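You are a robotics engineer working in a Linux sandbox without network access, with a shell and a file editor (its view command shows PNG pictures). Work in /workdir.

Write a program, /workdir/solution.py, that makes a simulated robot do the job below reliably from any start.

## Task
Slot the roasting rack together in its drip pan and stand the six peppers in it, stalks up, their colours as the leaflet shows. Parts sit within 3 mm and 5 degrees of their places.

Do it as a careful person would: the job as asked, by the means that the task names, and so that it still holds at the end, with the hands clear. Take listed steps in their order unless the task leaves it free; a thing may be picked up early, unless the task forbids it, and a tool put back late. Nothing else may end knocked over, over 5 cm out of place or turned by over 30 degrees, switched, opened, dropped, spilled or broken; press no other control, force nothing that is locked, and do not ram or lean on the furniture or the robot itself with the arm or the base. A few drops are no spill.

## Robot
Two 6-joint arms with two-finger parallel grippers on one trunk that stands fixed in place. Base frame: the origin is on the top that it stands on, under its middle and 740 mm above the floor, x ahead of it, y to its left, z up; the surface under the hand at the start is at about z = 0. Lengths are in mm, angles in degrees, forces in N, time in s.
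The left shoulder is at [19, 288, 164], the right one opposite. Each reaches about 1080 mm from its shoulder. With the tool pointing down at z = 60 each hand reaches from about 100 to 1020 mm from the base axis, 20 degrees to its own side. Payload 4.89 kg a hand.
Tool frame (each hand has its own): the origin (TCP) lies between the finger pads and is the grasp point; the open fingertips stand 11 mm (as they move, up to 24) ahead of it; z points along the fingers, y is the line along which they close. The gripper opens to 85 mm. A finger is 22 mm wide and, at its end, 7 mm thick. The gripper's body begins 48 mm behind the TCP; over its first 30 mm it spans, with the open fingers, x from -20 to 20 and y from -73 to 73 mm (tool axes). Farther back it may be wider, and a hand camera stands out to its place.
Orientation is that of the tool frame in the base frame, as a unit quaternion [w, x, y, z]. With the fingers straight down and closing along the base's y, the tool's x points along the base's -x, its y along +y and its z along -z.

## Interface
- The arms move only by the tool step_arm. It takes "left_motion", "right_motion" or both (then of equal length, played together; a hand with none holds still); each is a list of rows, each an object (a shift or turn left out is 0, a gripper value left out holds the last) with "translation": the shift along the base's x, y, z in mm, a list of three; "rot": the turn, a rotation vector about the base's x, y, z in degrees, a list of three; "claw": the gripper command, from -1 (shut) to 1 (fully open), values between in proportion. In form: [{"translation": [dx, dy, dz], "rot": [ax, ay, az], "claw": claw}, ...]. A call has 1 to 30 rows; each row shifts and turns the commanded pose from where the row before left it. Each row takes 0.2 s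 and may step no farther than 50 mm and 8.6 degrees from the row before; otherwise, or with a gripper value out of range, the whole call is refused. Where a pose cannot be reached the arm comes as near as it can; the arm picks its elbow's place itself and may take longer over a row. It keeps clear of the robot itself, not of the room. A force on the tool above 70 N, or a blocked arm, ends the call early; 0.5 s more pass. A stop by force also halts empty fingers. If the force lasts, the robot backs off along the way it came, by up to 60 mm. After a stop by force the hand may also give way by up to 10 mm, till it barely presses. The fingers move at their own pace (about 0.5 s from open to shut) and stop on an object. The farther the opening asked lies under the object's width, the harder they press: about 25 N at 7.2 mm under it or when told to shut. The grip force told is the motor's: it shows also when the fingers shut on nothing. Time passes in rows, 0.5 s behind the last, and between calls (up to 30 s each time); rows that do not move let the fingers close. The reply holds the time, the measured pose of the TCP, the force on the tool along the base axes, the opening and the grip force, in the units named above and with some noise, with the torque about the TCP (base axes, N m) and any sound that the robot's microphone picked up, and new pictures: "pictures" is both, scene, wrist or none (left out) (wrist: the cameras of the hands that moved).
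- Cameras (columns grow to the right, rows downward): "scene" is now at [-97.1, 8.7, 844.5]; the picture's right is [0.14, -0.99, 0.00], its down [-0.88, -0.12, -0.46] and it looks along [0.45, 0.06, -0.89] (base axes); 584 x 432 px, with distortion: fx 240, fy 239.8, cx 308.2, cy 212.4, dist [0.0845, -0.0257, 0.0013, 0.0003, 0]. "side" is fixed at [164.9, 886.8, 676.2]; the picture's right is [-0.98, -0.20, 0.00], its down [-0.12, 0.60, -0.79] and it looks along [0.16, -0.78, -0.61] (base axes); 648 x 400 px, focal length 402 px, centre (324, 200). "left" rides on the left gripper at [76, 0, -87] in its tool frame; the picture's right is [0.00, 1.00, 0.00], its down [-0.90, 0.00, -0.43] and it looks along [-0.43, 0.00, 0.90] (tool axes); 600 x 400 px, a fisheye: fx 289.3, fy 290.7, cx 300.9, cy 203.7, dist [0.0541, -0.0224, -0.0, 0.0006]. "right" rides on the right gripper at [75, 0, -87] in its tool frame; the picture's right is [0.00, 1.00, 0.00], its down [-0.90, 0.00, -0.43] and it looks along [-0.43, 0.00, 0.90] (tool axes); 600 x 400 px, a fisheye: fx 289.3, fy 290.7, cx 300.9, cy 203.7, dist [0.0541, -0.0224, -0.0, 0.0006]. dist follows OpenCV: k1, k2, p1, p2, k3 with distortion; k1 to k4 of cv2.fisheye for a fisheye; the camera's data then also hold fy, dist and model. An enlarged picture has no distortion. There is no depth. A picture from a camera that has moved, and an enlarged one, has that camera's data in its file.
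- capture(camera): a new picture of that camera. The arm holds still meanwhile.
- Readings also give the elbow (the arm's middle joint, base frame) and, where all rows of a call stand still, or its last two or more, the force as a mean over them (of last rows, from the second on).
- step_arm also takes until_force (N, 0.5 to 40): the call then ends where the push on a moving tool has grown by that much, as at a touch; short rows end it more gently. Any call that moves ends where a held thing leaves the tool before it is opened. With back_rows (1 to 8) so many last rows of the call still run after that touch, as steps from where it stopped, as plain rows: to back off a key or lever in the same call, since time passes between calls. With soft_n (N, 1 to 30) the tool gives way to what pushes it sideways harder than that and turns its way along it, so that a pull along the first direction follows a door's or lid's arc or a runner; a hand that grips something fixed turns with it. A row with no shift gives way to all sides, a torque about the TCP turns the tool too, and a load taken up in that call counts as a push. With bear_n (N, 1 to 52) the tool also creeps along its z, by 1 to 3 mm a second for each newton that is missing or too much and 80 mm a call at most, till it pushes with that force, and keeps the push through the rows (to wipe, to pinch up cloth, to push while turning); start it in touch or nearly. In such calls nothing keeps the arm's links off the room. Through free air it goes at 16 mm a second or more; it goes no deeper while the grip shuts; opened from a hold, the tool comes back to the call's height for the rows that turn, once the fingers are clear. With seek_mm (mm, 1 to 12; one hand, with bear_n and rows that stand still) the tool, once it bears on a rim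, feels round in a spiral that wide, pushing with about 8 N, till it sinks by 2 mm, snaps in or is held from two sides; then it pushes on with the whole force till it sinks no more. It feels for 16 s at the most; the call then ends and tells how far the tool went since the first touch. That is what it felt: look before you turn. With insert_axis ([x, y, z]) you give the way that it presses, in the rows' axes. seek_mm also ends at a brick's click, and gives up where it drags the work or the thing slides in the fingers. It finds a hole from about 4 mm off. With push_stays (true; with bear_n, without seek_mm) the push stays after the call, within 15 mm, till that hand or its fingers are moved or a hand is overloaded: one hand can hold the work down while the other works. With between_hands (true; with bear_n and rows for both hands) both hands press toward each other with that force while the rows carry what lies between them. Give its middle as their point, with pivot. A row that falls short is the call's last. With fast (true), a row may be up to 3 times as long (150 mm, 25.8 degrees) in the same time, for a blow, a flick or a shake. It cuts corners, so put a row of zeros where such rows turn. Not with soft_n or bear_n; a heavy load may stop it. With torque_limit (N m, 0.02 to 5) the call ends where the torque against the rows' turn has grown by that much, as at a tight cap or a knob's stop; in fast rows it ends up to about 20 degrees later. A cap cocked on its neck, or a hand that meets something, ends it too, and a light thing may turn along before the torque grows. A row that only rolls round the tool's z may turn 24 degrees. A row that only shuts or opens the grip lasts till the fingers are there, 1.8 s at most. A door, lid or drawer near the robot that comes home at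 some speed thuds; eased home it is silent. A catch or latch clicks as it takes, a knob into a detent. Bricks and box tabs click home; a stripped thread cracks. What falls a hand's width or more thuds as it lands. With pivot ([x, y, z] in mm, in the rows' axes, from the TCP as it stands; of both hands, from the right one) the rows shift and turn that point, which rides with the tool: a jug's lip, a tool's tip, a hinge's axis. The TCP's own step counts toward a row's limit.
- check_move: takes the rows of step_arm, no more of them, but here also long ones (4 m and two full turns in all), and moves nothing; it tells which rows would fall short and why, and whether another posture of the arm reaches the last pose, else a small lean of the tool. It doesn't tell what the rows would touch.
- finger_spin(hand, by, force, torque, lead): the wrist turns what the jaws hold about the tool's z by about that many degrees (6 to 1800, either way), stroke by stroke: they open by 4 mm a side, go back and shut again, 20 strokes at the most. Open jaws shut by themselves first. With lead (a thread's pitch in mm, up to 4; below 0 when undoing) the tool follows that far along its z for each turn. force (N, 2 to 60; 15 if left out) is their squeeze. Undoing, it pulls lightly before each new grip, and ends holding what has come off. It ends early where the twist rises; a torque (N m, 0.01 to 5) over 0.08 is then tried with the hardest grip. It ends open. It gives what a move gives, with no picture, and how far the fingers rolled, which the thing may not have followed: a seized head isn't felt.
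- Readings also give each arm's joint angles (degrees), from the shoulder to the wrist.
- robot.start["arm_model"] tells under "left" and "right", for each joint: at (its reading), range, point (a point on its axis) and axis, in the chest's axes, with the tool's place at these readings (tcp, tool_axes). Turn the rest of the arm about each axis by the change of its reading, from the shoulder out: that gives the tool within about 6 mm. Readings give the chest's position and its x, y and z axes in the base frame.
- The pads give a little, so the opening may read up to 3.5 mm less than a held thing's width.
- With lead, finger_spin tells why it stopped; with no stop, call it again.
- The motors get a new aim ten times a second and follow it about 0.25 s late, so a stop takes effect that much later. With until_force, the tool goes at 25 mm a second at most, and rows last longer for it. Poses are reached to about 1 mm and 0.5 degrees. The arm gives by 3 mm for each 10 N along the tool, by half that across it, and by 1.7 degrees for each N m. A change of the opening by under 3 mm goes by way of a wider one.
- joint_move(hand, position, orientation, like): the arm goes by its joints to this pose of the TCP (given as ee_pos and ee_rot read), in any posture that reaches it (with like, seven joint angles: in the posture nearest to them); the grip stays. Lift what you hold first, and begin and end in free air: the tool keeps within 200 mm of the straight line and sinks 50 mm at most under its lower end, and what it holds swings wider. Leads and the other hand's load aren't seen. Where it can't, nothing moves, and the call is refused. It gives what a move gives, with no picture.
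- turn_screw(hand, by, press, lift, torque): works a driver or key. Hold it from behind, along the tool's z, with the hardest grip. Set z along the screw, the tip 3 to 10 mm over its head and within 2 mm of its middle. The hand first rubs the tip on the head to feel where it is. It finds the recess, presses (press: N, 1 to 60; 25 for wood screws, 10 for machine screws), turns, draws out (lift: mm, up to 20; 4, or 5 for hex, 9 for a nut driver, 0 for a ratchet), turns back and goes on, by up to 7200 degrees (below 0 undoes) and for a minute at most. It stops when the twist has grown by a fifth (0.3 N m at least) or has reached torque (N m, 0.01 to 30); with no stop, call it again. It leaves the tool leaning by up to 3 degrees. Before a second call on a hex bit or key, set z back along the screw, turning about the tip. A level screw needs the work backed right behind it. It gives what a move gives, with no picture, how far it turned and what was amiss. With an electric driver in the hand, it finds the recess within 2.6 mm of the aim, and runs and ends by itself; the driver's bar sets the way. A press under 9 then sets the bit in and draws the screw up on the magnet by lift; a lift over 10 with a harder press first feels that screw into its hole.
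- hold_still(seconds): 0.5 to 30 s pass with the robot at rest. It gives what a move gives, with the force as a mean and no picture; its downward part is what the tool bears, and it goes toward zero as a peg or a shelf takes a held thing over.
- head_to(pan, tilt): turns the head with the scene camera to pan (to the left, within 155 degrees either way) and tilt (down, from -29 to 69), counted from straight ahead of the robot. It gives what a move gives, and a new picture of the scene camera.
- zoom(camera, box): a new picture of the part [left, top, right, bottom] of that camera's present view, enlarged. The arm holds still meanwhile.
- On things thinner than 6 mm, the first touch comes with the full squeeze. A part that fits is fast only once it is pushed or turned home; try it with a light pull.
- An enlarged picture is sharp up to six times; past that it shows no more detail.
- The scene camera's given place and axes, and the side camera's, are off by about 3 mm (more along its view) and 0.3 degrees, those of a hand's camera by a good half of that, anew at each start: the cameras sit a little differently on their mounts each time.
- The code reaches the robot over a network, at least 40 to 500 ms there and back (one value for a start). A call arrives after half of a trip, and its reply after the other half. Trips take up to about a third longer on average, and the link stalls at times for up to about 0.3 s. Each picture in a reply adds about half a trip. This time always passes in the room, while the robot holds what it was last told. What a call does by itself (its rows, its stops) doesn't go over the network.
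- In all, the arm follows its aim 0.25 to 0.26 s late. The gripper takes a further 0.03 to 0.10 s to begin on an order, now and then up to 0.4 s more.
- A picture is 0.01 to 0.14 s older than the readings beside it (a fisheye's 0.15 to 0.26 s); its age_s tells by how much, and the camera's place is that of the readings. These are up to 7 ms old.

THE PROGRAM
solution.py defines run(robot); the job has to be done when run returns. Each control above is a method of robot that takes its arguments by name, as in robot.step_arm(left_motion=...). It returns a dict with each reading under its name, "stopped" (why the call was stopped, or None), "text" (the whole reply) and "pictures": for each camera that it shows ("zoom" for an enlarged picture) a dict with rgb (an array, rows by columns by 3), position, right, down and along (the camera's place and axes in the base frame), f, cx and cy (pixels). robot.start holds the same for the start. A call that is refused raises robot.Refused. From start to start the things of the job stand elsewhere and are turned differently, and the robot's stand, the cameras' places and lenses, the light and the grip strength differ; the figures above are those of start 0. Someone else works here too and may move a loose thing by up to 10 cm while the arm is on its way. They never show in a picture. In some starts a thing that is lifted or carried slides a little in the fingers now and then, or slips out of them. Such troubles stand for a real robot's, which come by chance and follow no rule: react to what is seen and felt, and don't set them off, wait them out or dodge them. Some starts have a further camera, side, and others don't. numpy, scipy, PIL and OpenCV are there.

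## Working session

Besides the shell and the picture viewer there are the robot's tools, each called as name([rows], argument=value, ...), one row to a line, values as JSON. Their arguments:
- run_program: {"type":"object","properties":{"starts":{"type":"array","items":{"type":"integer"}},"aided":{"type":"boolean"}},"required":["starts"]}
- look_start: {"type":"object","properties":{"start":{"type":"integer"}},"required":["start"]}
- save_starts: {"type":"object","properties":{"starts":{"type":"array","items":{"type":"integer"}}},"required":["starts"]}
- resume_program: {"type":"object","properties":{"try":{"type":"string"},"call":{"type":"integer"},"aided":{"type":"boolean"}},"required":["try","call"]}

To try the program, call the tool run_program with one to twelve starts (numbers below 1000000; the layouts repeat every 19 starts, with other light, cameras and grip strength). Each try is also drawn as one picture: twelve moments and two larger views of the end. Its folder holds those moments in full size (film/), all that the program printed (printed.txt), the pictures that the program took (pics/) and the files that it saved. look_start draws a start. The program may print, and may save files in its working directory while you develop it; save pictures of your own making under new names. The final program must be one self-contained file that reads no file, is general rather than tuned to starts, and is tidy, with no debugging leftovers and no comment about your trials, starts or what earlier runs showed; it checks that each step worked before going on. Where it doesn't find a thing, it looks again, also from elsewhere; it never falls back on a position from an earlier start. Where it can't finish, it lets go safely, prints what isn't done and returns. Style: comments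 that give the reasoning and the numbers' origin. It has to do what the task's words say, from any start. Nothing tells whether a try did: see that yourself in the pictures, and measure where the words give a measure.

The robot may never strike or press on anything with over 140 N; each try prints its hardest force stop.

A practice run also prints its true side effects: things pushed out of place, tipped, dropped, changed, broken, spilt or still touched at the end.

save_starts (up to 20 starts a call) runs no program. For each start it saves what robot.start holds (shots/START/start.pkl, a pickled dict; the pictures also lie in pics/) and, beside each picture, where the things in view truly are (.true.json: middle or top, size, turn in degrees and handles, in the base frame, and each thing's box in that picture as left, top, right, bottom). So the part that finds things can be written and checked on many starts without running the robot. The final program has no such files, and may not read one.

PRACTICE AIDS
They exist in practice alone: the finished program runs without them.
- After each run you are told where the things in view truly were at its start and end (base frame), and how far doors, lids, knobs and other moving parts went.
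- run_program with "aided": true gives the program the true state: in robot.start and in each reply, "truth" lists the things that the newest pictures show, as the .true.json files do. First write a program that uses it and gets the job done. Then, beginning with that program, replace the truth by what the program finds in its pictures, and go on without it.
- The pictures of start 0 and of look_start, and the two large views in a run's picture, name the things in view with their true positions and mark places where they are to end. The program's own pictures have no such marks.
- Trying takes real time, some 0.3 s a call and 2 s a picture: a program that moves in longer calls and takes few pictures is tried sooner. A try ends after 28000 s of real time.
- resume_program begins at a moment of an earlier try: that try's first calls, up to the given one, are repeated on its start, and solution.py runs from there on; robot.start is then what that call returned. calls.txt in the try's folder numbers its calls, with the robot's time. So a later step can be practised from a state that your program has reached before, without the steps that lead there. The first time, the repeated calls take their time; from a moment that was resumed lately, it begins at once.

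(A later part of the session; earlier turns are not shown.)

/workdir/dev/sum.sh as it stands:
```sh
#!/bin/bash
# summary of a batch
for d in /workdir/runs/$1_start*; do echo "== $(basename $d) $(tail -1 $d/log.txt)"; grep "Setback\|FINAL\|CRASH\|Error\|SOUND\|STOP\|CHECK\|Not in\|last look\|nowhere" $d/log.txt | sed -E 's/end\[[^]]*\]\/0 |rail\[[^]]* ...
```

run_program(starts=[102,103,105,106,107,108,109,110,111,112,113,115], aided=true)

```text
start 102: the program ran to its end; ended at 986 s after 491 calls; force stops 0; side effects: none; picture: runs/019_start102/film.png
truly, at the start (base frame, mm): drip pan middle [285.0, 120.0, 13.0], turned 3.0 degrees; rack end middle [340.0, -60.0, 51.0], turned 0.0 degrees; rack rail middle [231.0, 402.0, 26.0], turned -95.0 degrees; rack end middle [340.0, -107.0, 51.0], turned 0.0 degrees; rack rail middle [279.0, 397.0, 26.0], turned -95.0 degrees; holed plate middle [380.0, 388.0, 24.0], turned -95.0 degrees; red pepper middle [398.0, -223.0, 24.0], turned -4.0 degrees; yellow pepper middle [282.0, -170.0, 24.0], turned 4.0 degrees; green pepper middle [282.0, -276.0, 24.0], turned 3.0 degrees; green pepper middle [398.0, -170.0, 24.0], turned -175.0 degrees; yellow pepper middle [398.0, -276.0, 24.0], turned 178.0 degrees; red pepper middle [282.0, -223.0, 24.0], turned 174.0 degrees; roasting rack leaflet middle [582.0, 144.0, 133.0], turned -90.0 degrees; blue dish cloth middle [331.0, -422.0, 19.0]; rack board middle [331.0, 393.0, 11.0], turned -95.0 degrees
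truly, at the end (base frame, mm): drip pan middle [285.0, 120.0, 13.0], turned 3.0 degrees; rack end middle [190.0, 116.0, 46.0], turned -87.0 degrees; rack rail middle [283.0, 175.0, 49.0], turned -177.0 degrees; rack end middle [380.0, 125.0, 46.0], turned 93.0 degrees; rack rail middle [288.0, 67.0, 49.0], turned -177.0 degrees; holed plate middle [285.0, 121.0, 79.0], turned -177.0 degrees; red pepper middle [231.0, 86.0, 67.0], turned 58.0 degrees; yellow pepper middle [287.0, 89.0, 67.0], turned 119.0 degrees; green pepper middle [343.0, 92.0, 67.0], turned 99.0 degrees; green pepper middle [228.0, 150.0, 67.0], turned 21.0 degrees; yellow pepper middle [284.0, 153.0, 67.0], turned -122.0 degrees; red pepper middle [339.0, 156.0, 67.0], turned -97.0 degrees

start 103: the program ran to its end; ended at 1262 s after 563 calls; force stops 0; side effects: none; picture: runs/019_start103/film.png
truly, at the start (base frame, mm): drip pan middle [310.0, 174.0, 13.0], turned -85.0 degrees; rack end middle [290.0, -10.0, 51.0], turned 0.0 degrees; rack rail middle [205.0, 462.0, 26.0], turned -89.0 degrees; rack end middle [290.0, -57.0, 51.0], turned 0.0 degrees; rack rail middle [253.0, 464.0, 26.0], turned -89.0 degrees; holed plate middle [355.0, 466.0, 24.0], turned -89.0 degrees; red pepper middle [348.0, -173.0, 24.0], turned -4.0 degrees; yellow pepper middle [232.0, -120.0, 24.0], turned 4.0 degrees; green pepper middle [232.0, -226.0, 24.0], turned 3.0 degrees; green pepper middle [348.0, -120.0, 24.0], turned -175.0 degrees; yellow pepper middle [348.0, -226.0, 24.0], turned 178.0 degrees; red pepper middle [232.0, -173.0, 24.0], turned 174.0 degrees; roasting rack leaflet middle [548.0, 258.0, 133.0], turned -90.0 degrees; rack board middle [305.0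, 465.0, 11.0], turned -89.0 degrees; pepper board middle [290.0, -125.0, 12.0], turned -90.0 degrees; blue dish cloth middle [281.0, -372.0, 19.0]
truly, at the end (base frame, mm): drip pan middle [310.0, 174.0, 13.0], turned -85.0 degrees; rack end middle [301.0, 269.0, 46.0], turned -175.0 degrees; rack rail middle [255.0, 170.0, 49.0], turned -85.0 degrees; rack end middle [317.0, 79.0, 46.0], turned 5.0 degrees; rack rail middle [362.0, 179.0, 49.0], turned -85.0 degrees; holed plate middle [308.0, 173.0, 79.0], turned -85.0 degrees; red pepper middle [345.0, 120.0, 67.0], turned 119.0 degrees; yellow pepper middle [340.0, 176.0, 67.0], turned 96.0 degrees; green pepper middle [281.0, 115.0, 67.0], turned 99.0 degrees; green pepper middle [335.0, 232.0, 67.0], turned -58.0 degrees; yellow pepper middle [276.0, 171.0, 67.0], turned 33.0 degrees; red pepper middle [272.0, 227.0, 67.0], turned 167.0 degrees

start 105: the program ran to its end; ended at 1243 s after 572 calls; force stops 0; side effects: none; picture: runs/019_start105/film.png
truly, at the start (base frame, mm): drip pan middle [280.0, 155.0, 13.0], turned -17.0 degrees; rack end middle [292.0, -11.0, 51.0], turned 0.0 degrees; rack rail middle [194.0, 461.0, 26.0], turned -86.0 degrees; rack end middle [292.0, -58.0, 51.0], turned 0.0 degrees; rack rail middle [242.0, 464.0, 26.0], turned -86.0 degrees; holed plate middle [341.0, 500.0, 24.0], turned -75.0 degrees; red pepper middle [350.0, -174.0, 24.0], turned -4.0 degrees; yellow pepper middle [234.0, -121.0, 24.0], turned 4.0 degrees; green pepper middle [234.0, -227.0, 24.0], turned 3.0 degrees; green pepper middle [350.0, -121.0, 24.0], turned -175.0 degrees; yellow pepper middle [350.0, -227.0, 24.0], turned 178.0 degrees; red pepper middle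 [234.0, -174.0, 24.0], turned 174.0 degrees; roasting rack leaflet middle [559.0, 156.0, 133.0], turned -91.0 degrees; rack board middle [294.0, 467.0, 11.0], turned -86.0 degrees; blue dish cloth middle [281.0, -372.0, 19.0]; pepper board middle [292.0, -126.0, 12.0], turned -90.0 degrees
truly, at the end (base frame, mm): drip pan middle [280.0, 155.0, 13.0], turned -17.0 degrees; rack end middle [189.0, 182.0, 46.0], turned 73.0 degrees; rack rail middle [296.0, 207.0, 49.0], turned 164.0 degrees; rack end middle [371.0, 128.0, 46.0], turned 73.0 degrees; rack rail middle [264.0, 104.0, 49.0], turned -17.0 degrees; holed plate middle [279.0, 155.0, 79.0], turned -16.0 degrees; red pepper middle [217.0, 140.0, 67.0], turned 37.0 degrees; yellow pepper middle [270.0, 124.0, 67.0], turned 100.0 degrees; green pepper middle [235.0, 202.0, 67.0], turned 78.0 degrees; green pepper middle [324.0, 109.0, 67.0], turned 80.0 degrees; yellow pepper middle [288.0, 186.0, 67.0], turned -119.0 degrees; red pepper middle [342.0, 170.0, 67.0], turned -141.0 degrees

start 106: the program ran to its end; ended at 1311 s after 631 calls; force stops 0; side effects: none; picture: runs/019_start106/film.png
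truly, at the start (base frame, mm): drip pan middle [297.0, 114.0, 13.0], turned 104.0 degrees; rack end middle [291.0, -65.0, 51.0], turned -1.0 degrees; rack rail middle [186.0, 417.0, 26.0], turned -92.0 degrees; rack end middle [290.0, -112.0, 51.0], turned -1.0 degrees; rack rail middle [234.0, 415.0, 26.0], turned -92.0 degrees; holed plate middle [336.0, 410.0, 24.0], turned -92.0 degrees; red pepper middle [346.0, -229.0, 24.0], turned -5.0 degrees; yellow pepper middle [231.0, -174.0, 24.0], turned 3.0 degrees; green pepper middle [229.0, -280.0, 24.0], turned 2.0 degrees; green pepper middle [347.0, -176.0, 24.0], turned -176.0 degrees; yellow pepper middle [346.0, -282.0, 24.0], turned 177.0 degrees; red pepper middle [230.0, -227.0, 24.0], turned 173.0 degrees; roasting rack leaflet middle [532.0, 116.0, 133.0], turned -90.0 degrees; blue dish cloth middle [281.0, -422.0, 19.0]; pepper board middle [289.0, -180.0, 12.0], turned -91.0 degrees
truly, at the end (base frame, mm): drip pan middle [297.0, 114.0, 13.0], turned 104.0 degrees; rack end middle [319.0, 22.0, 46.0], turned 14.0 degrees; rack rail middle [245.0, 101.0, 49.0], turned -76.0 degrees; rack end middle [274.0, 206.0, 46.0], turned 14.0 degrees; rack rail middle [349.0, 127.0, 49.0], turned -76.0 degrees; holed plate middle [297.0, 114.0, 79.0], turned -76.0 degrees; red pepper middle [341.0, 67.0, 67.0], turned 43.0 degrees; yellow pepper middle [328.0, 122.0, 67.0], turned -119.0 degrees; green pepper middle [315.0, 176.0, 67.0], turned -138.0 degrees; green pepper middle [279.0, 52.0, 67.0], turned 112.0 degrees; yellow pepper middle [266.0, 107.0, 67.0], turned 50.0 degrees; red pepper middle [253.0, 161.0, 67.0], turned -160.0 degrees

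start 107: the program ran to its end; ended at 1690 s after 668 calls; force stops 0; side effects: none; picture: runs/019_start107/film.png
truly, at the start (base frame, mm): drip pan middle [96.0, 186.0, 13.0], turned -160.0 degrees; rack end middle [290.0, -10.0, 51.0], turned 0.0 degrees; rack rail middle [190.0, 455.0, 26.0], turned -90.0 degrees; rack end middle [290.0, -57.0, 51.0], turned 0.0 degrees; rack rail middle [238.0, 455.0, 26.0], turned -90.0 degrees; holed plate middle [413.0, 465.0, 24.0], turned 177.0 degrees; red pepper middle [348.0, -173.0, 24.0], turned -4.0 degrees; yellow pepper middle [232.0, -120.0, 24.0], turned 4.0 degrees; green pepper middle [232.0, -226.0, 24.0], turned 3.0 degrees; green pepper middle [348.0, -120.0, 24.0], turned -175.0 degrees; yellow pepper middle [348.0, -226.0, 24.0], turned 178.0 degrees; red pepper middle [232.0, -173.0, 24.0], turned 174.0 degrees; roasting rack leaflet middle [531.0, 154.0, 133.0], turned -90.0 degrees; pepper board middle [290.0, -125.0, 12.0], turned -90.0 degrees; blue dish cloth middle [281.0, -372.0, 19.0]; rack board middle [290.0, 455.0, 11.0], turned -90.0 degrees
truly, at the end (base frame, mm): drip pan middle [96.0, 185.0, 13.0], turned -160.0 degrees; rack end middle [7.0, 152.0, 46.0], turned -70.0 degrees; rack rail middle [78.0, 235.0, 49.0], turned 20.0 degrees; rack end middle [186.0, 216.0, 46.0], turned 110.0 degrees; rack rail middle [114.0, 133.0, 49.0], turned -160.0 degrees; holed plate middle [96.0, 183.0, 79.0], turned 20.0 degrees; red pepper middle [54.0, 134.0, 67.0], turned -10.0 degrees; yellow pepper middle [107.0, 153.0, 67.0], turned 147.0 degrees; green pepper middle [32.0, 195.0, 67.0], turned 92.0 degrees; green pepper middle [159.0, 172.0, 67.0], turned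 118.0 degrees; yellow pepper middle [85.0, 213.0, 67.0], turned 38.0 degrees; red pepper middle [138.0, 232.0, 67.0], turned 110.0 degrees

start 108: the program ran to its end; ended at 1183 s after 562 calls; force stops 0; side effects: none; picture: runs/019_start108/film.png
truly, at the start (base frame, mm): drip pan middle [308.0, 165.0, 13.0], turned -96.0 degrees; rack end middle [290.0, -10.0, 51.0], turned 0.0 degrees; rack rail middle [190.0, 455.0, 26.0], turned -90.0 degrees; rack end middle [290.0, -57.0, 51.0], turned 0.0 degrees; rack rail middle [238.0, 455.0, 26.0], turned -90.0 degrees; holed plate middle [340.0, 455.0, 24.0], turned -90.0 degrees; red pepper middle [348.0, -173.0, 24.0], turned -4.0 degrees; yellow pepper middle [232.0, -120.0, 24.0], turned 4.0 degrees; green pepper middle [232.0, -226.0, 24.0], turned 3.0 degrees; green pepper middle [348.0, -120.0, 24.0], turned -175.0 degrees; yellow pepper middle [348.0, -226.0, 24.0], turned 178.0 degrees; red pepper middle [232.0, -173.0, 24.0], turned 174.0 degrees; roasting rack leaflet middle [559.0, 208.0, 133.0], turned -91.0 degrees; pepper board middle [290.0, -125.0, 12.0], turned -90.0 degrees; blue dish cloth middle [281.0, -372.0, 19.0]
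truly, at the end (base frame, mm): drip pan middle [308.0, 165.0, 13.0], turned -96.0 degrees; rack end middle [318.0, 259.0, 46.0], turned -6.0 degrees; rack rail middle [253.0, 171.0, 49.0], turned -96.0 degrees; rack end middle [297.0, 71.0, 46.0], turned -6.0 degrees; rack rail middle [361.0, 159.0, 49.0], turned -96.0 degrees; holed plate middle [306.0, 165.0, 79.0], turned -96.0 degrees; red pepper middle [332.0, 106.0, 67.0], turned 20.0 degrees; yellow pepper middle [338.0, 161.0, 67.0], turned 140.0 degrees; green pepper middle [268.0, 113.0, 67.0], turned 98.0 degrees; green pepper middle [344.0, 217.0, 67.0], turned -61.0 degrees; yellow pepper middle [275.0, 168.0, 67.0], turned 40.0 degrees; red pepper middle [281.0, 224.0, 67.0], turned -179.0 degrees

start 109: the program ran to its end; ended at 1586 s after 817 calls; force stops 0; side effects: none; picture: runs/019_start109/film.png
truly, at the start (base frame, mm): drip pan middle [272.0, 178.0, 13.0], turned -23.0 degrees; rack end middle [284.0, -8.0, 51.0], turned 1.0 degrees; rack rail middle [192.0, 464.0, 26.0], turned -93.0 degrees; rack end middle [285.0, -55.0, 51.0], turned 1.0 degrees; rack rail middle [240.0, 461.0, 26.0], turned -93.0 degrees; holed plate middle [342.0, 456.0, 24.0], turned -93.0 degrees; red pepper middle [346.0, -170.0, 24.0], turned -3.0 degrees; yellow pepper middle [229.0, -119.0, 24.0], turned 5.0 degrees; green pepper middle [231.0, -225.0, 24.0], turned 4.0 degrees; green pepper middle [345.0, -117.0, 24.0], turned -174.0 degrees; yellow pepper middle [347.0, -223.0, 24.0], turned 179.0 degrees; red pepper middle [230.0, -172.0, 24.0], turned 175.0 degrees; roasting rack leaflet middle [548.0, 145.0, 133.0], turned -93.0 degrees; blue dish cloth middle [281.0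, -372.0, 19.0]; pepper board middle [287.0, -123.0, 12.0], turned -89.0 degrees
truly, at the end (base frame, mm): drip pan middle [275.0, 178.0, 13.0], turned -24.0 degrees; rack end middle [362.0, 140.0, 46.0], turned 66.0 degrees; rack rail middle [297.0, 228.0, 49.0], turned -24.0 degrees; rack end middle [188.0, 216.0, 46.0], turned 66.0 degrees; rack rail middle [253.0, 129.0, 49.0], turned -24.0 degrees; holed plate middle [275.0, 179.0, 79.0], turned -24.0 degrees; red pepper middle [210.0, 172.0, 67.0], turned 122.0 degrees; yellow pepper middle [287.0, 208.0, 67.0], turned -141.0 degrees; green pepper middle [236.0, 230.0, 67.0], turned 160.0 degrees; green pepper middle [313.0, 127.0, 67.0], turned 75.0 degrees; yellow pepper middle [347.0, -222.0, 24.0], turned 150.0 degrees; red pepper middle [339.0, 186.0, 67.0], turned -140.0 degrees

start 110: the program ran to its end; ended at 1313 s after 601 calls; force stops 0; side effects: none; picture: runs/019_start110/film.png
truly, at the start (base frame, mm): drip pan middle [279.0, 173.0, 13.0], turned -98.0 degrees; rack end middle [285.0, -8.0, 51.0], turned 1.0 degrees; rack rail middle [190.0, 460.0, 26.0], turned -88.0 degrees; rack end middle [286.0, -55.0, 51.0], turned 1.0 degrees; rack rail middle [238.0, 462.0, 26.0], turned -88.0 degrees; holed plate middle [340.0, 466.0, 24.0], turned -88.0 degrees; red pepper middle [345.0, -171.0, 24.0], turned -3.0 degrees; yellow pepper middle [228.0, -119.0, 24.0], turned 5.0 degrees; green pepper middle [229.0, -225.0, 24.0], turned 4.0 degrees; green pepper middle [345.0, -118.0, 24.0], turned -174.0 degrees; yellow pepper middle [346.0, -224.0, 24.0], turned 179.0 degrees; red pepper middle [229.0, -172.0, 24.0], turned 175.0 degrees; roasting rack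 leaflet middle [544.0, 154.0, 133.0], turned -88.0 degrees; rack board middle [290.0, 464.0, 11.0], turned -88.0 degrees
truly, at the end (base frame, mm): drip pan middle [279.0, 173.0, 13.0], turned -98.0 degrees; rack end middle [267.0, 79.0, 46.0], turned -8.0 degrees; rack rail middle [227.0, 181.0, 49.0], turned -98.0 degrees; rack end middle [292.0, 268.0, 46.0], turned 172.0 degrees; rack rail middle [333.0, 166.0, 49.0], turned -98.0 degrees; holed plate middle [280.0, 174.0, 79.0], turned -98.0 degrees; red pepper middle [304.0, 114.0, 67.0], turned 26.0 degrees; yellow pepper middle [312.0, 170.0, 67.0], turned 141.0 degrees; green pepper middle [241.0, 122.0, 67.0], turned 100.0 degrees; green pepper middle [319.0, 225.0, 67.0], turned -60.0 degrees; yellow pepper middle [248.0, 178.0, 67.0], turned 40.0 degrees; red pepper middle [256.0, 234.0, 67.0], turned -175.0 degrees

start 111: the program ran to its end; ended at 1206 s after 605 calls; force stops 0; side effects: none; picture: runs/019_start111/film.png
truly, at the start (base frame, mm): drip pan middle [262.0, 178.0, 13.0], turned 89.0 degrees; rack end middle [290.0, -10.0, 51.0], turned 0.0 degrees; rack rail middle [192.0, 461.0, 26.0], turned -91.0 degrees; rack end middle [290.0, -57.0, 51.0], turned 0.0 degrees; rack rail middle [240.0, 461.0, 26.0], turned -91.0 degrees; holed plate middle [342.0, 460.0, 24.0], turned -91.0 degrees; red pepper middle [348.0, -173.0, 24.0], turned -4.0 degrees; yellow pepper middle [232.0, -120.0, 24.0], turned 4.0 degrees; green pepper middle [232.0, -226.0, 24.0], turned 3.0 degrees; green pepper middle [348.0, -120.0, 24.0], turned -175.0 degrees; yellow pepper middle [348.0, -226.0, 24.0], turned 178.0 degrees; red pepper middle [232.0, -173.0, 24.0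], turned 174.0 degrees; roasting rack leaflet middle [559.0, 178.0, 133.0], turned -88.0 degrees; blue dish cloth middle [281.0, -372.0, 19.0]; pepper board middle [290.0, -125.0, 12.0], turned -90.0 degrees; rack board middle [292.0, 460.0, 11.0], turned -91.0 degrees
truly, at the end (base frame, mm): drip pan middle [262.0, 178.0, 13.0], turned 89.0 degrees; rack end middle [260.0, 83.0, 46.0], turned -1.0 degrees; rack rail middle [207.0, 179.0, 49.0], turned -91.0 degrees; rack end middle [263.0, 273.0, 46.0], turned 179.0 degrees; rack rail middle [315.0, 177.0, 49.0], turned -91.0 degrees; holed plate middle [261.0, 177.0, 79.0], turned -91.0 degrees; red pepper middle [292.0, 121.0, 67.0], turned 18.0 degrees; yellow pepper middle [293.0, 177.0, 67.0], turned 142.0 degrees; green pepper middle [228.0, 122.0, 67.0], turned 98.0 degrees; green pepper middle [294.0, 233.0, 67.0], turned -160.0 degrees; yellow pepper middle [229.0, 178.0, 67.0], turned 61.0 degrees; red pepper middle [230.0, 234.0, 67.0], turned -180.0 degrees

start 112: the program ran to its end; ended at 1088 s after 495 calls; force stops 0; side effects: none; picture: runs/019_start112/film.png
truly, at the start (base frame, mm): drip pan middle [301.0, 118.0, 13.0], turned -155.0 degrees; rack end middle [340.0, -60.0, 51.0], turned 0.0 degrees; rack rail middle [228.0, 421.0, 26.0], turned -97.0 degrees; rack end middle [340.0, -107.0, 51.0], turned 0.0 degrees; rack rail middle [275.0, 414.0, 26.0], turned -97.0 degrees; holed plate middle [377.0, 401.0, 24.0], turned -97.0 degrees; red pepper middle [398.0, -223.0, 24.0], turned -4.0 degrees; yellow pepper middle [282.0, -170.0, 24.0], turned 4.0 degrees; green pepper middle [282.0, -276.0, 24.0], turned 3.0 degrees; green pepper middle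 [398.0, -170.0, 24.0], turned -175.0 degrees; yellow pepper middle [398.0, -276.0, 24.0], turned 178.0 degrees; red pepper middle [282.0, -223.0, 24.0], turned 174.0 degrees; roasting rack leaflet middle [607.0, 98.0, 133.0], turned -91.0 degrees; blue dish cloth middle [331.0, -422.0, 19.0]; pepper board middle [340.0, -175.0, 12.0], turned -90.0 degrees; rack board middle [327.0, 408.0, 11.0], turned -97.0 degrees
truly, at the end (base frame, mm): drip pan middle [301.0, 118.0, 13.0], turned -155.0 degrees; rack end middle [387.0, 158.0, 46.0], turned 115.0 degrees; rack rail middle [278.0, 167.0, 49.0], turned 25.0 degrees; rack end middle [215.0, 78.0, 46.0], turned -65.0 degrees; rack rail middle [323.0, 69.0, 49.0], turned 25.0 degrees; holed plate middle [301.0, 118.0, 79.0], turned -155.0 degrees; red pepper middle [263.0, 65.0, 67.0], turned 121.0 degrees; yellow pepper middle [314.0, 89.0, 67.0], turned 98.0 degrees; green pepper middle [365.0, 112.0, 67.0], turned 116.0 degrees; green pepper middle [237.0, 123.0, 67.0], turned 21.0 degrees; yellow pepper middle [287.0, 147.0, 67.0], turned -119.0 degrees; red pepper middle [338.0, 170.0, 67.0], turned -102.0 degrees

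start 113: the program ran to its end; ended at 1099 s after 411 calls; force stops 0; side effects: none; picture: runs/019_start113/film.png
truly, at the start (base frame, mm): drip pan middle [237.0, 188.0, 13.0], turned -180.0 degrees; rack end middle [290.0, -10.0, 51.0], turned 0.0 degrees; rack rail middle [186.0, 459.0, 26.0], turned -87.0 degrees; rack end middle [290.0, -57.0, 51.0], turned 0.0 degrees; rack rail middle [234.0, 461.0, 26.0], turned -87.0 degrees; holed plate middle [391.0, 507.0, 24.0], turned 174.0 degrees; red pepper middle [348.0, -173.0, 24.0], turned -4.0 degrees; yellow pepper middle [232.0, -120.0, 24.0], turned 4.0 degrees; green pepper middle [232.0, -226.0, 24.0], turned 3.0 degrees; green pepper middle [348.0, -120.0, 24.0], turned -175.0 degrees; yellow pepper middle [348.0, -226.0, 24.0], turned 178.0 degrees; red pepper middle [232.0, -173.0, 24.0], turned 174.0 degrees; roasting rack leaflet middle [540.0, 172.0, 133.0], turned -87.0 degrees; pepper board middle [290.0, -125.0, 12.0], turned -90.0 degrees; blue dish cloth middle [281.0, -372.0, 19.0]
truly, at the end (base frame, mm): drip pan middle [237.0, 177.0, 13.0], turned 177.0 degrees; rack end middle [142.0, 183.0, 46.0], turned 87.0 degrees; rack rail middle [234.0, 467.0, 26.0], turned 93.0 degrees; rack end middle [332.0, 171.0, 46.0], turned 87.0 degrees; rack rail middle [234.0, 123.0, 49.0], turned -3.0 degrees; holed plate middle [391.0, 507.0, 24.0], turned 174.0 degrees; red pepper middle [348.0, -173.0, 24.0], turned -4.0 degrees; yellow pepper middle [232.0, -120.0, 24.0], turned 4.0 degrees; green pepper middle [232.0, -226.0, 24.0], turned 3.0 degrees; green pepper middle [348.0, -120.0, 24.0], turned -175.0 degrees; yellow pepper middle [348.0, -226.0, 24.0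], turned 178.0 degrees; red pepper middle [232.0, -173.0, 24.0], turned 174.0 degrees

start 115: the program ran to its end; ended at 960 s after 492 calls; force stops 0; side effects: none; picture: runs/019_start115/film.png
truly, at the start (base frame, mm): drip pan middle [339.0, 125.0, 13.0], turned -1.0 degrees; rack end middle [340.0, -60.0, 51.0], turned 0.0 degrees; rack rail middle [240.0, 405.0, 26.0], turned -90.0 degrees; rack end middle [340.0, -107.0, 51.0], turned 0.0 degrees; rack rail middle [288.0, 405.0, 26.0], turned -90.0 degrees; holed plate middle [415.0, 406.0, 24.0], turned 92.0 degrees; red pepper middle [398.0, -223.0, 24.0], turned -4.0 degrees; yellow pepper middle [282.0, -170.0, 24.0], turned 4.0 degrees; green pepper middle [282.0, -276.0, 24.0], turned 3.0 degrees; green pepper middle [398.0, -170.0, 24.0], turned -175.0 degrees; yellow pepper middle [398.0, -276.0, 24.0], turned 178.0 degrees; red pepper middle [282.0, -223.0, 24.0], turned 174.0 degrees; roasting rack leaflet middle [605.0, 155.0, 133.0], turned -91.0 degrees; blue dish cloth middle [331.0, -422.0, 19.0]; pepper board middle [340.0, -175.0, 12.0], turned -90.0 degrees
truly, at the end (base frame, mm): drip pan middle [339.0, 125.0, 13.0], turned -1.0 degrees; rack end middle [434.0, 123.0, 46.0], turned 89.0 degrees; rack rail middle [338.0, 72.0, 49.0], turned 179.0 degrees; rack end middle [244.0, 128.0, 46.0], turned 89.0 degrees; rack rail middle [340.0, 180.0, 49.0], turned 179.0 degrees; holed plate middle [339.0, 126.0, 79.0], turned -1.0 degrees; red pepper middle [396.0, 157.0, 67.0], turned 118.0 degrees; yellow pepper middle [340.0, 158.0, 67.0], turned -121.0 degrees; green pepper middle [394.0, 93.0, 67.0], turned 121.0 degrees; green pepper middle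 [284.0, 159.0, 67.0], turned 80.0 degrees; yellow pepper middle [338.0, 94.0, 67.0], turned 117.0 degrees; red pepper middle [282.0, 95.0, 67.0], turned 37.0 degrees
```

```bash
cd /workdir && ls && ls runs | tail -5 && wc -l src/*.py && dev/sum.sh 019 200 | head -150
```

```text
all.txt
dev
pics
runs
shots
solution.py
src
start0
019_start110
019_start111
019_start112
019_start113
019_start115
   141 src/10_geom.py
   245 src/20_kin.py
   195 src/30_hand.py
   119 src/40_parts.py
   134 src/45_shapes.py
   264 src/50_vision.py
   111 src/55_search.py
   218 src/60_plan.py
   329 src/70_shop.py
   279 src/80_job.py
  2035 total
== 019_start102   986 #491 cpu 237
 986 #491 FINAL red [-56 -31 67]/1 yell[ 0 -31 67]/2 gree[ 56 -31 67]/0 gree[-55 33 67]/1 yell[ 1 33 67]/0 red [56 33 67]/1
== 019_start103  1261 #563 cpu 335
 437 #203 Setback: the rail has slid too far for this hand-over.
 854 #403 Setback: there is no clear way for the right arm.
 1261 #563 FINAL red [57 30 67]/0 yell[ 1 30 67]/5 gree[ 56 -34 67]/1 gree[-56 30 67]/1 yell[ 0 -34 67]/0 red [-56 -33 67]/1
== 019_start105  1242 #572 cpu 290
 451 #212 Setback: the rail has slid too far for this hand-over.
 1242 #572 FINAL red [-56 -33 67]/1 yell[ 0 -33 67]/0 gree[-57 32 67]/0 gree[ 56 -31 67]/1 yell[-1 32 67]/1 red [55 32 67]/1
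== 019_start106  1311 #631 cpu 318
 419 #203 Setback: the rail has slid too far for this hand-over.
 990 #485 Setback: the red pepper has shifted too far for this grasp.
 996 #488 Setback: no red pepper lies within reach.
 1311 #631 FINAL red [-56 -31 67]/1 yell[ 0 -32 67]/0 gree[ 56 -32 67]/3 gree[-56 32 67]/1 yell[ 1 32 67]/1 red [56 31 67]/0
== 019_start107  1689 #668 cpu 396
 529 #208 Setback: the rail has slid too far for this hand-over.
 1405 #550 Setback: the red pepper has slid too far to be seated from here.
 1689 #668 FINAL red [57 34 67]/1 yell[ 1 34 67]/2 gree[ 57 -31 67]/1 gree[-55 34 67]/2 yell[ 1 -30 67]/2 red [-56 -30 67]/0
== 019_start108  1183 #562 cpu 285
 412 #201 Setback: the rail has slid too far for this hand-over.
 1183 #562 FINAL red [56 30 67]/2 yell[ 1 30 67]/0 gree[ 56 -34 67]/1 gree[-55 30 67]/1 yell[ 0 -33 67]/2 red [-56 -33 67]/1
== 019_start109  1586 #817 cpu 384
 350 #206 Setback: the rail has shifted too far for this grasp.
 522 #288 Setback: the pictures do not show how the rail lies in the hand.
 730 #397 Setback: the yellow pepper has slid too far to be seated from here.
 821 #440 Setback: the yellow pepper has slid too far to be seated from here.
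 917 #484 Setback: the yellow pepper has slid too far to be seated from here.
 1007 #524 Setback: the right hand was stopped: it fell short.
 1041 #538 Setback: the yellow pepper has slid too far to be seated from here.
 1586 #816 Not in place: yellow pepper.
 1586 #817 FINAL red [-57 -32 67]/1 yell[-1 32 67]/1 gree[-57 32 67]/1 gree[ 55 -31 67]/1 yell[ 228 -336 24]/84 red [55 33 67]/1
== 019_start110  1313 #601 cpu 334
 1143 #526 Setback: the green pepper has slid too far to be seated from here.
 1313 #601 FINAL red [55 33 67]/1 yell[-2 33 67]/0 gree[ 56 -31 67]/1 gree[-57 32 67]/0 yell[ -1 -31 67]/1 red [-57 -31 67]/1
== 019_start111  1205 #605 cpu 304
 467 #242 Setback: the rail has slid too far for this hand-over.
 1205 #605 FINAL red [-56 -31 67]/3 yell[ 0 -31 67]/1 gree[-57 33 67]/2 gree[ 56 -31 67]/1 yell[-1 33 67]/2 red [55 33 67]/1
== 019_start112  1088 #495 cpu 250
 1088 #495 FINAL red [57 32 67]/0 yell[ 0 32 67]/1 gree[-55 32 67]/0 gree[ 56 -32 67]/1 yell[ 0 -32 67]/1 red [-56 -31 67]/0
== 019_start113  1098 #411 cpu 631
 350 #155 Setback: the rail has shifted too far for this grasp.
 461 #205 STOP stopped in row 11 (left hand): the held thing left the tool; the commanded pose is now the measured one [308.8, 482.3, 167.5] [0.7, 0.2, -0.3]
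 461 #205 Setback: the rail has slipped out of the left hand.
 582 #247 Setback: the left hand finds no view of the rail.
 619 #251 Setback: the left hand finds no view of the rail.
 656 #255 Setback: the left hand finds no view of the rail.
 692 #259 Setback: the left hand finds no view of the rail.
 884 #318 Setback: the pictures do not show how the rail lies in the hand.
 917 #334 Setback: the rail has shifted too far for this grasp.
 946 #346 Setback: the rail has slid too far for this hand-over.
 1026 #382 Setback: the pictures do not show how the rail lies in the hand.
 1098 #410 Not in place: rail, plate, yellow pepper, yellow pepper, green pepper, red pepper, red pepper, green pepper.
 1098 #411 FINAL red [-129 344 24]/83 yell[-11 297 24]/83 gree[-16 403 24]/83 gree[-126 291 24]/83 yell[-132 397 24]/83 red [-13 350 24]/83
== 019_start115   960 #492 cpu 243
 960 #492 FINAL red [56 33 67]/1 yell[ 0 33 67]/1 gree[ 56 -31 67]/1 gree[-56 33 67]/1 yell[ 0 -31 67]/2 red [-56 -31 67]/1
```

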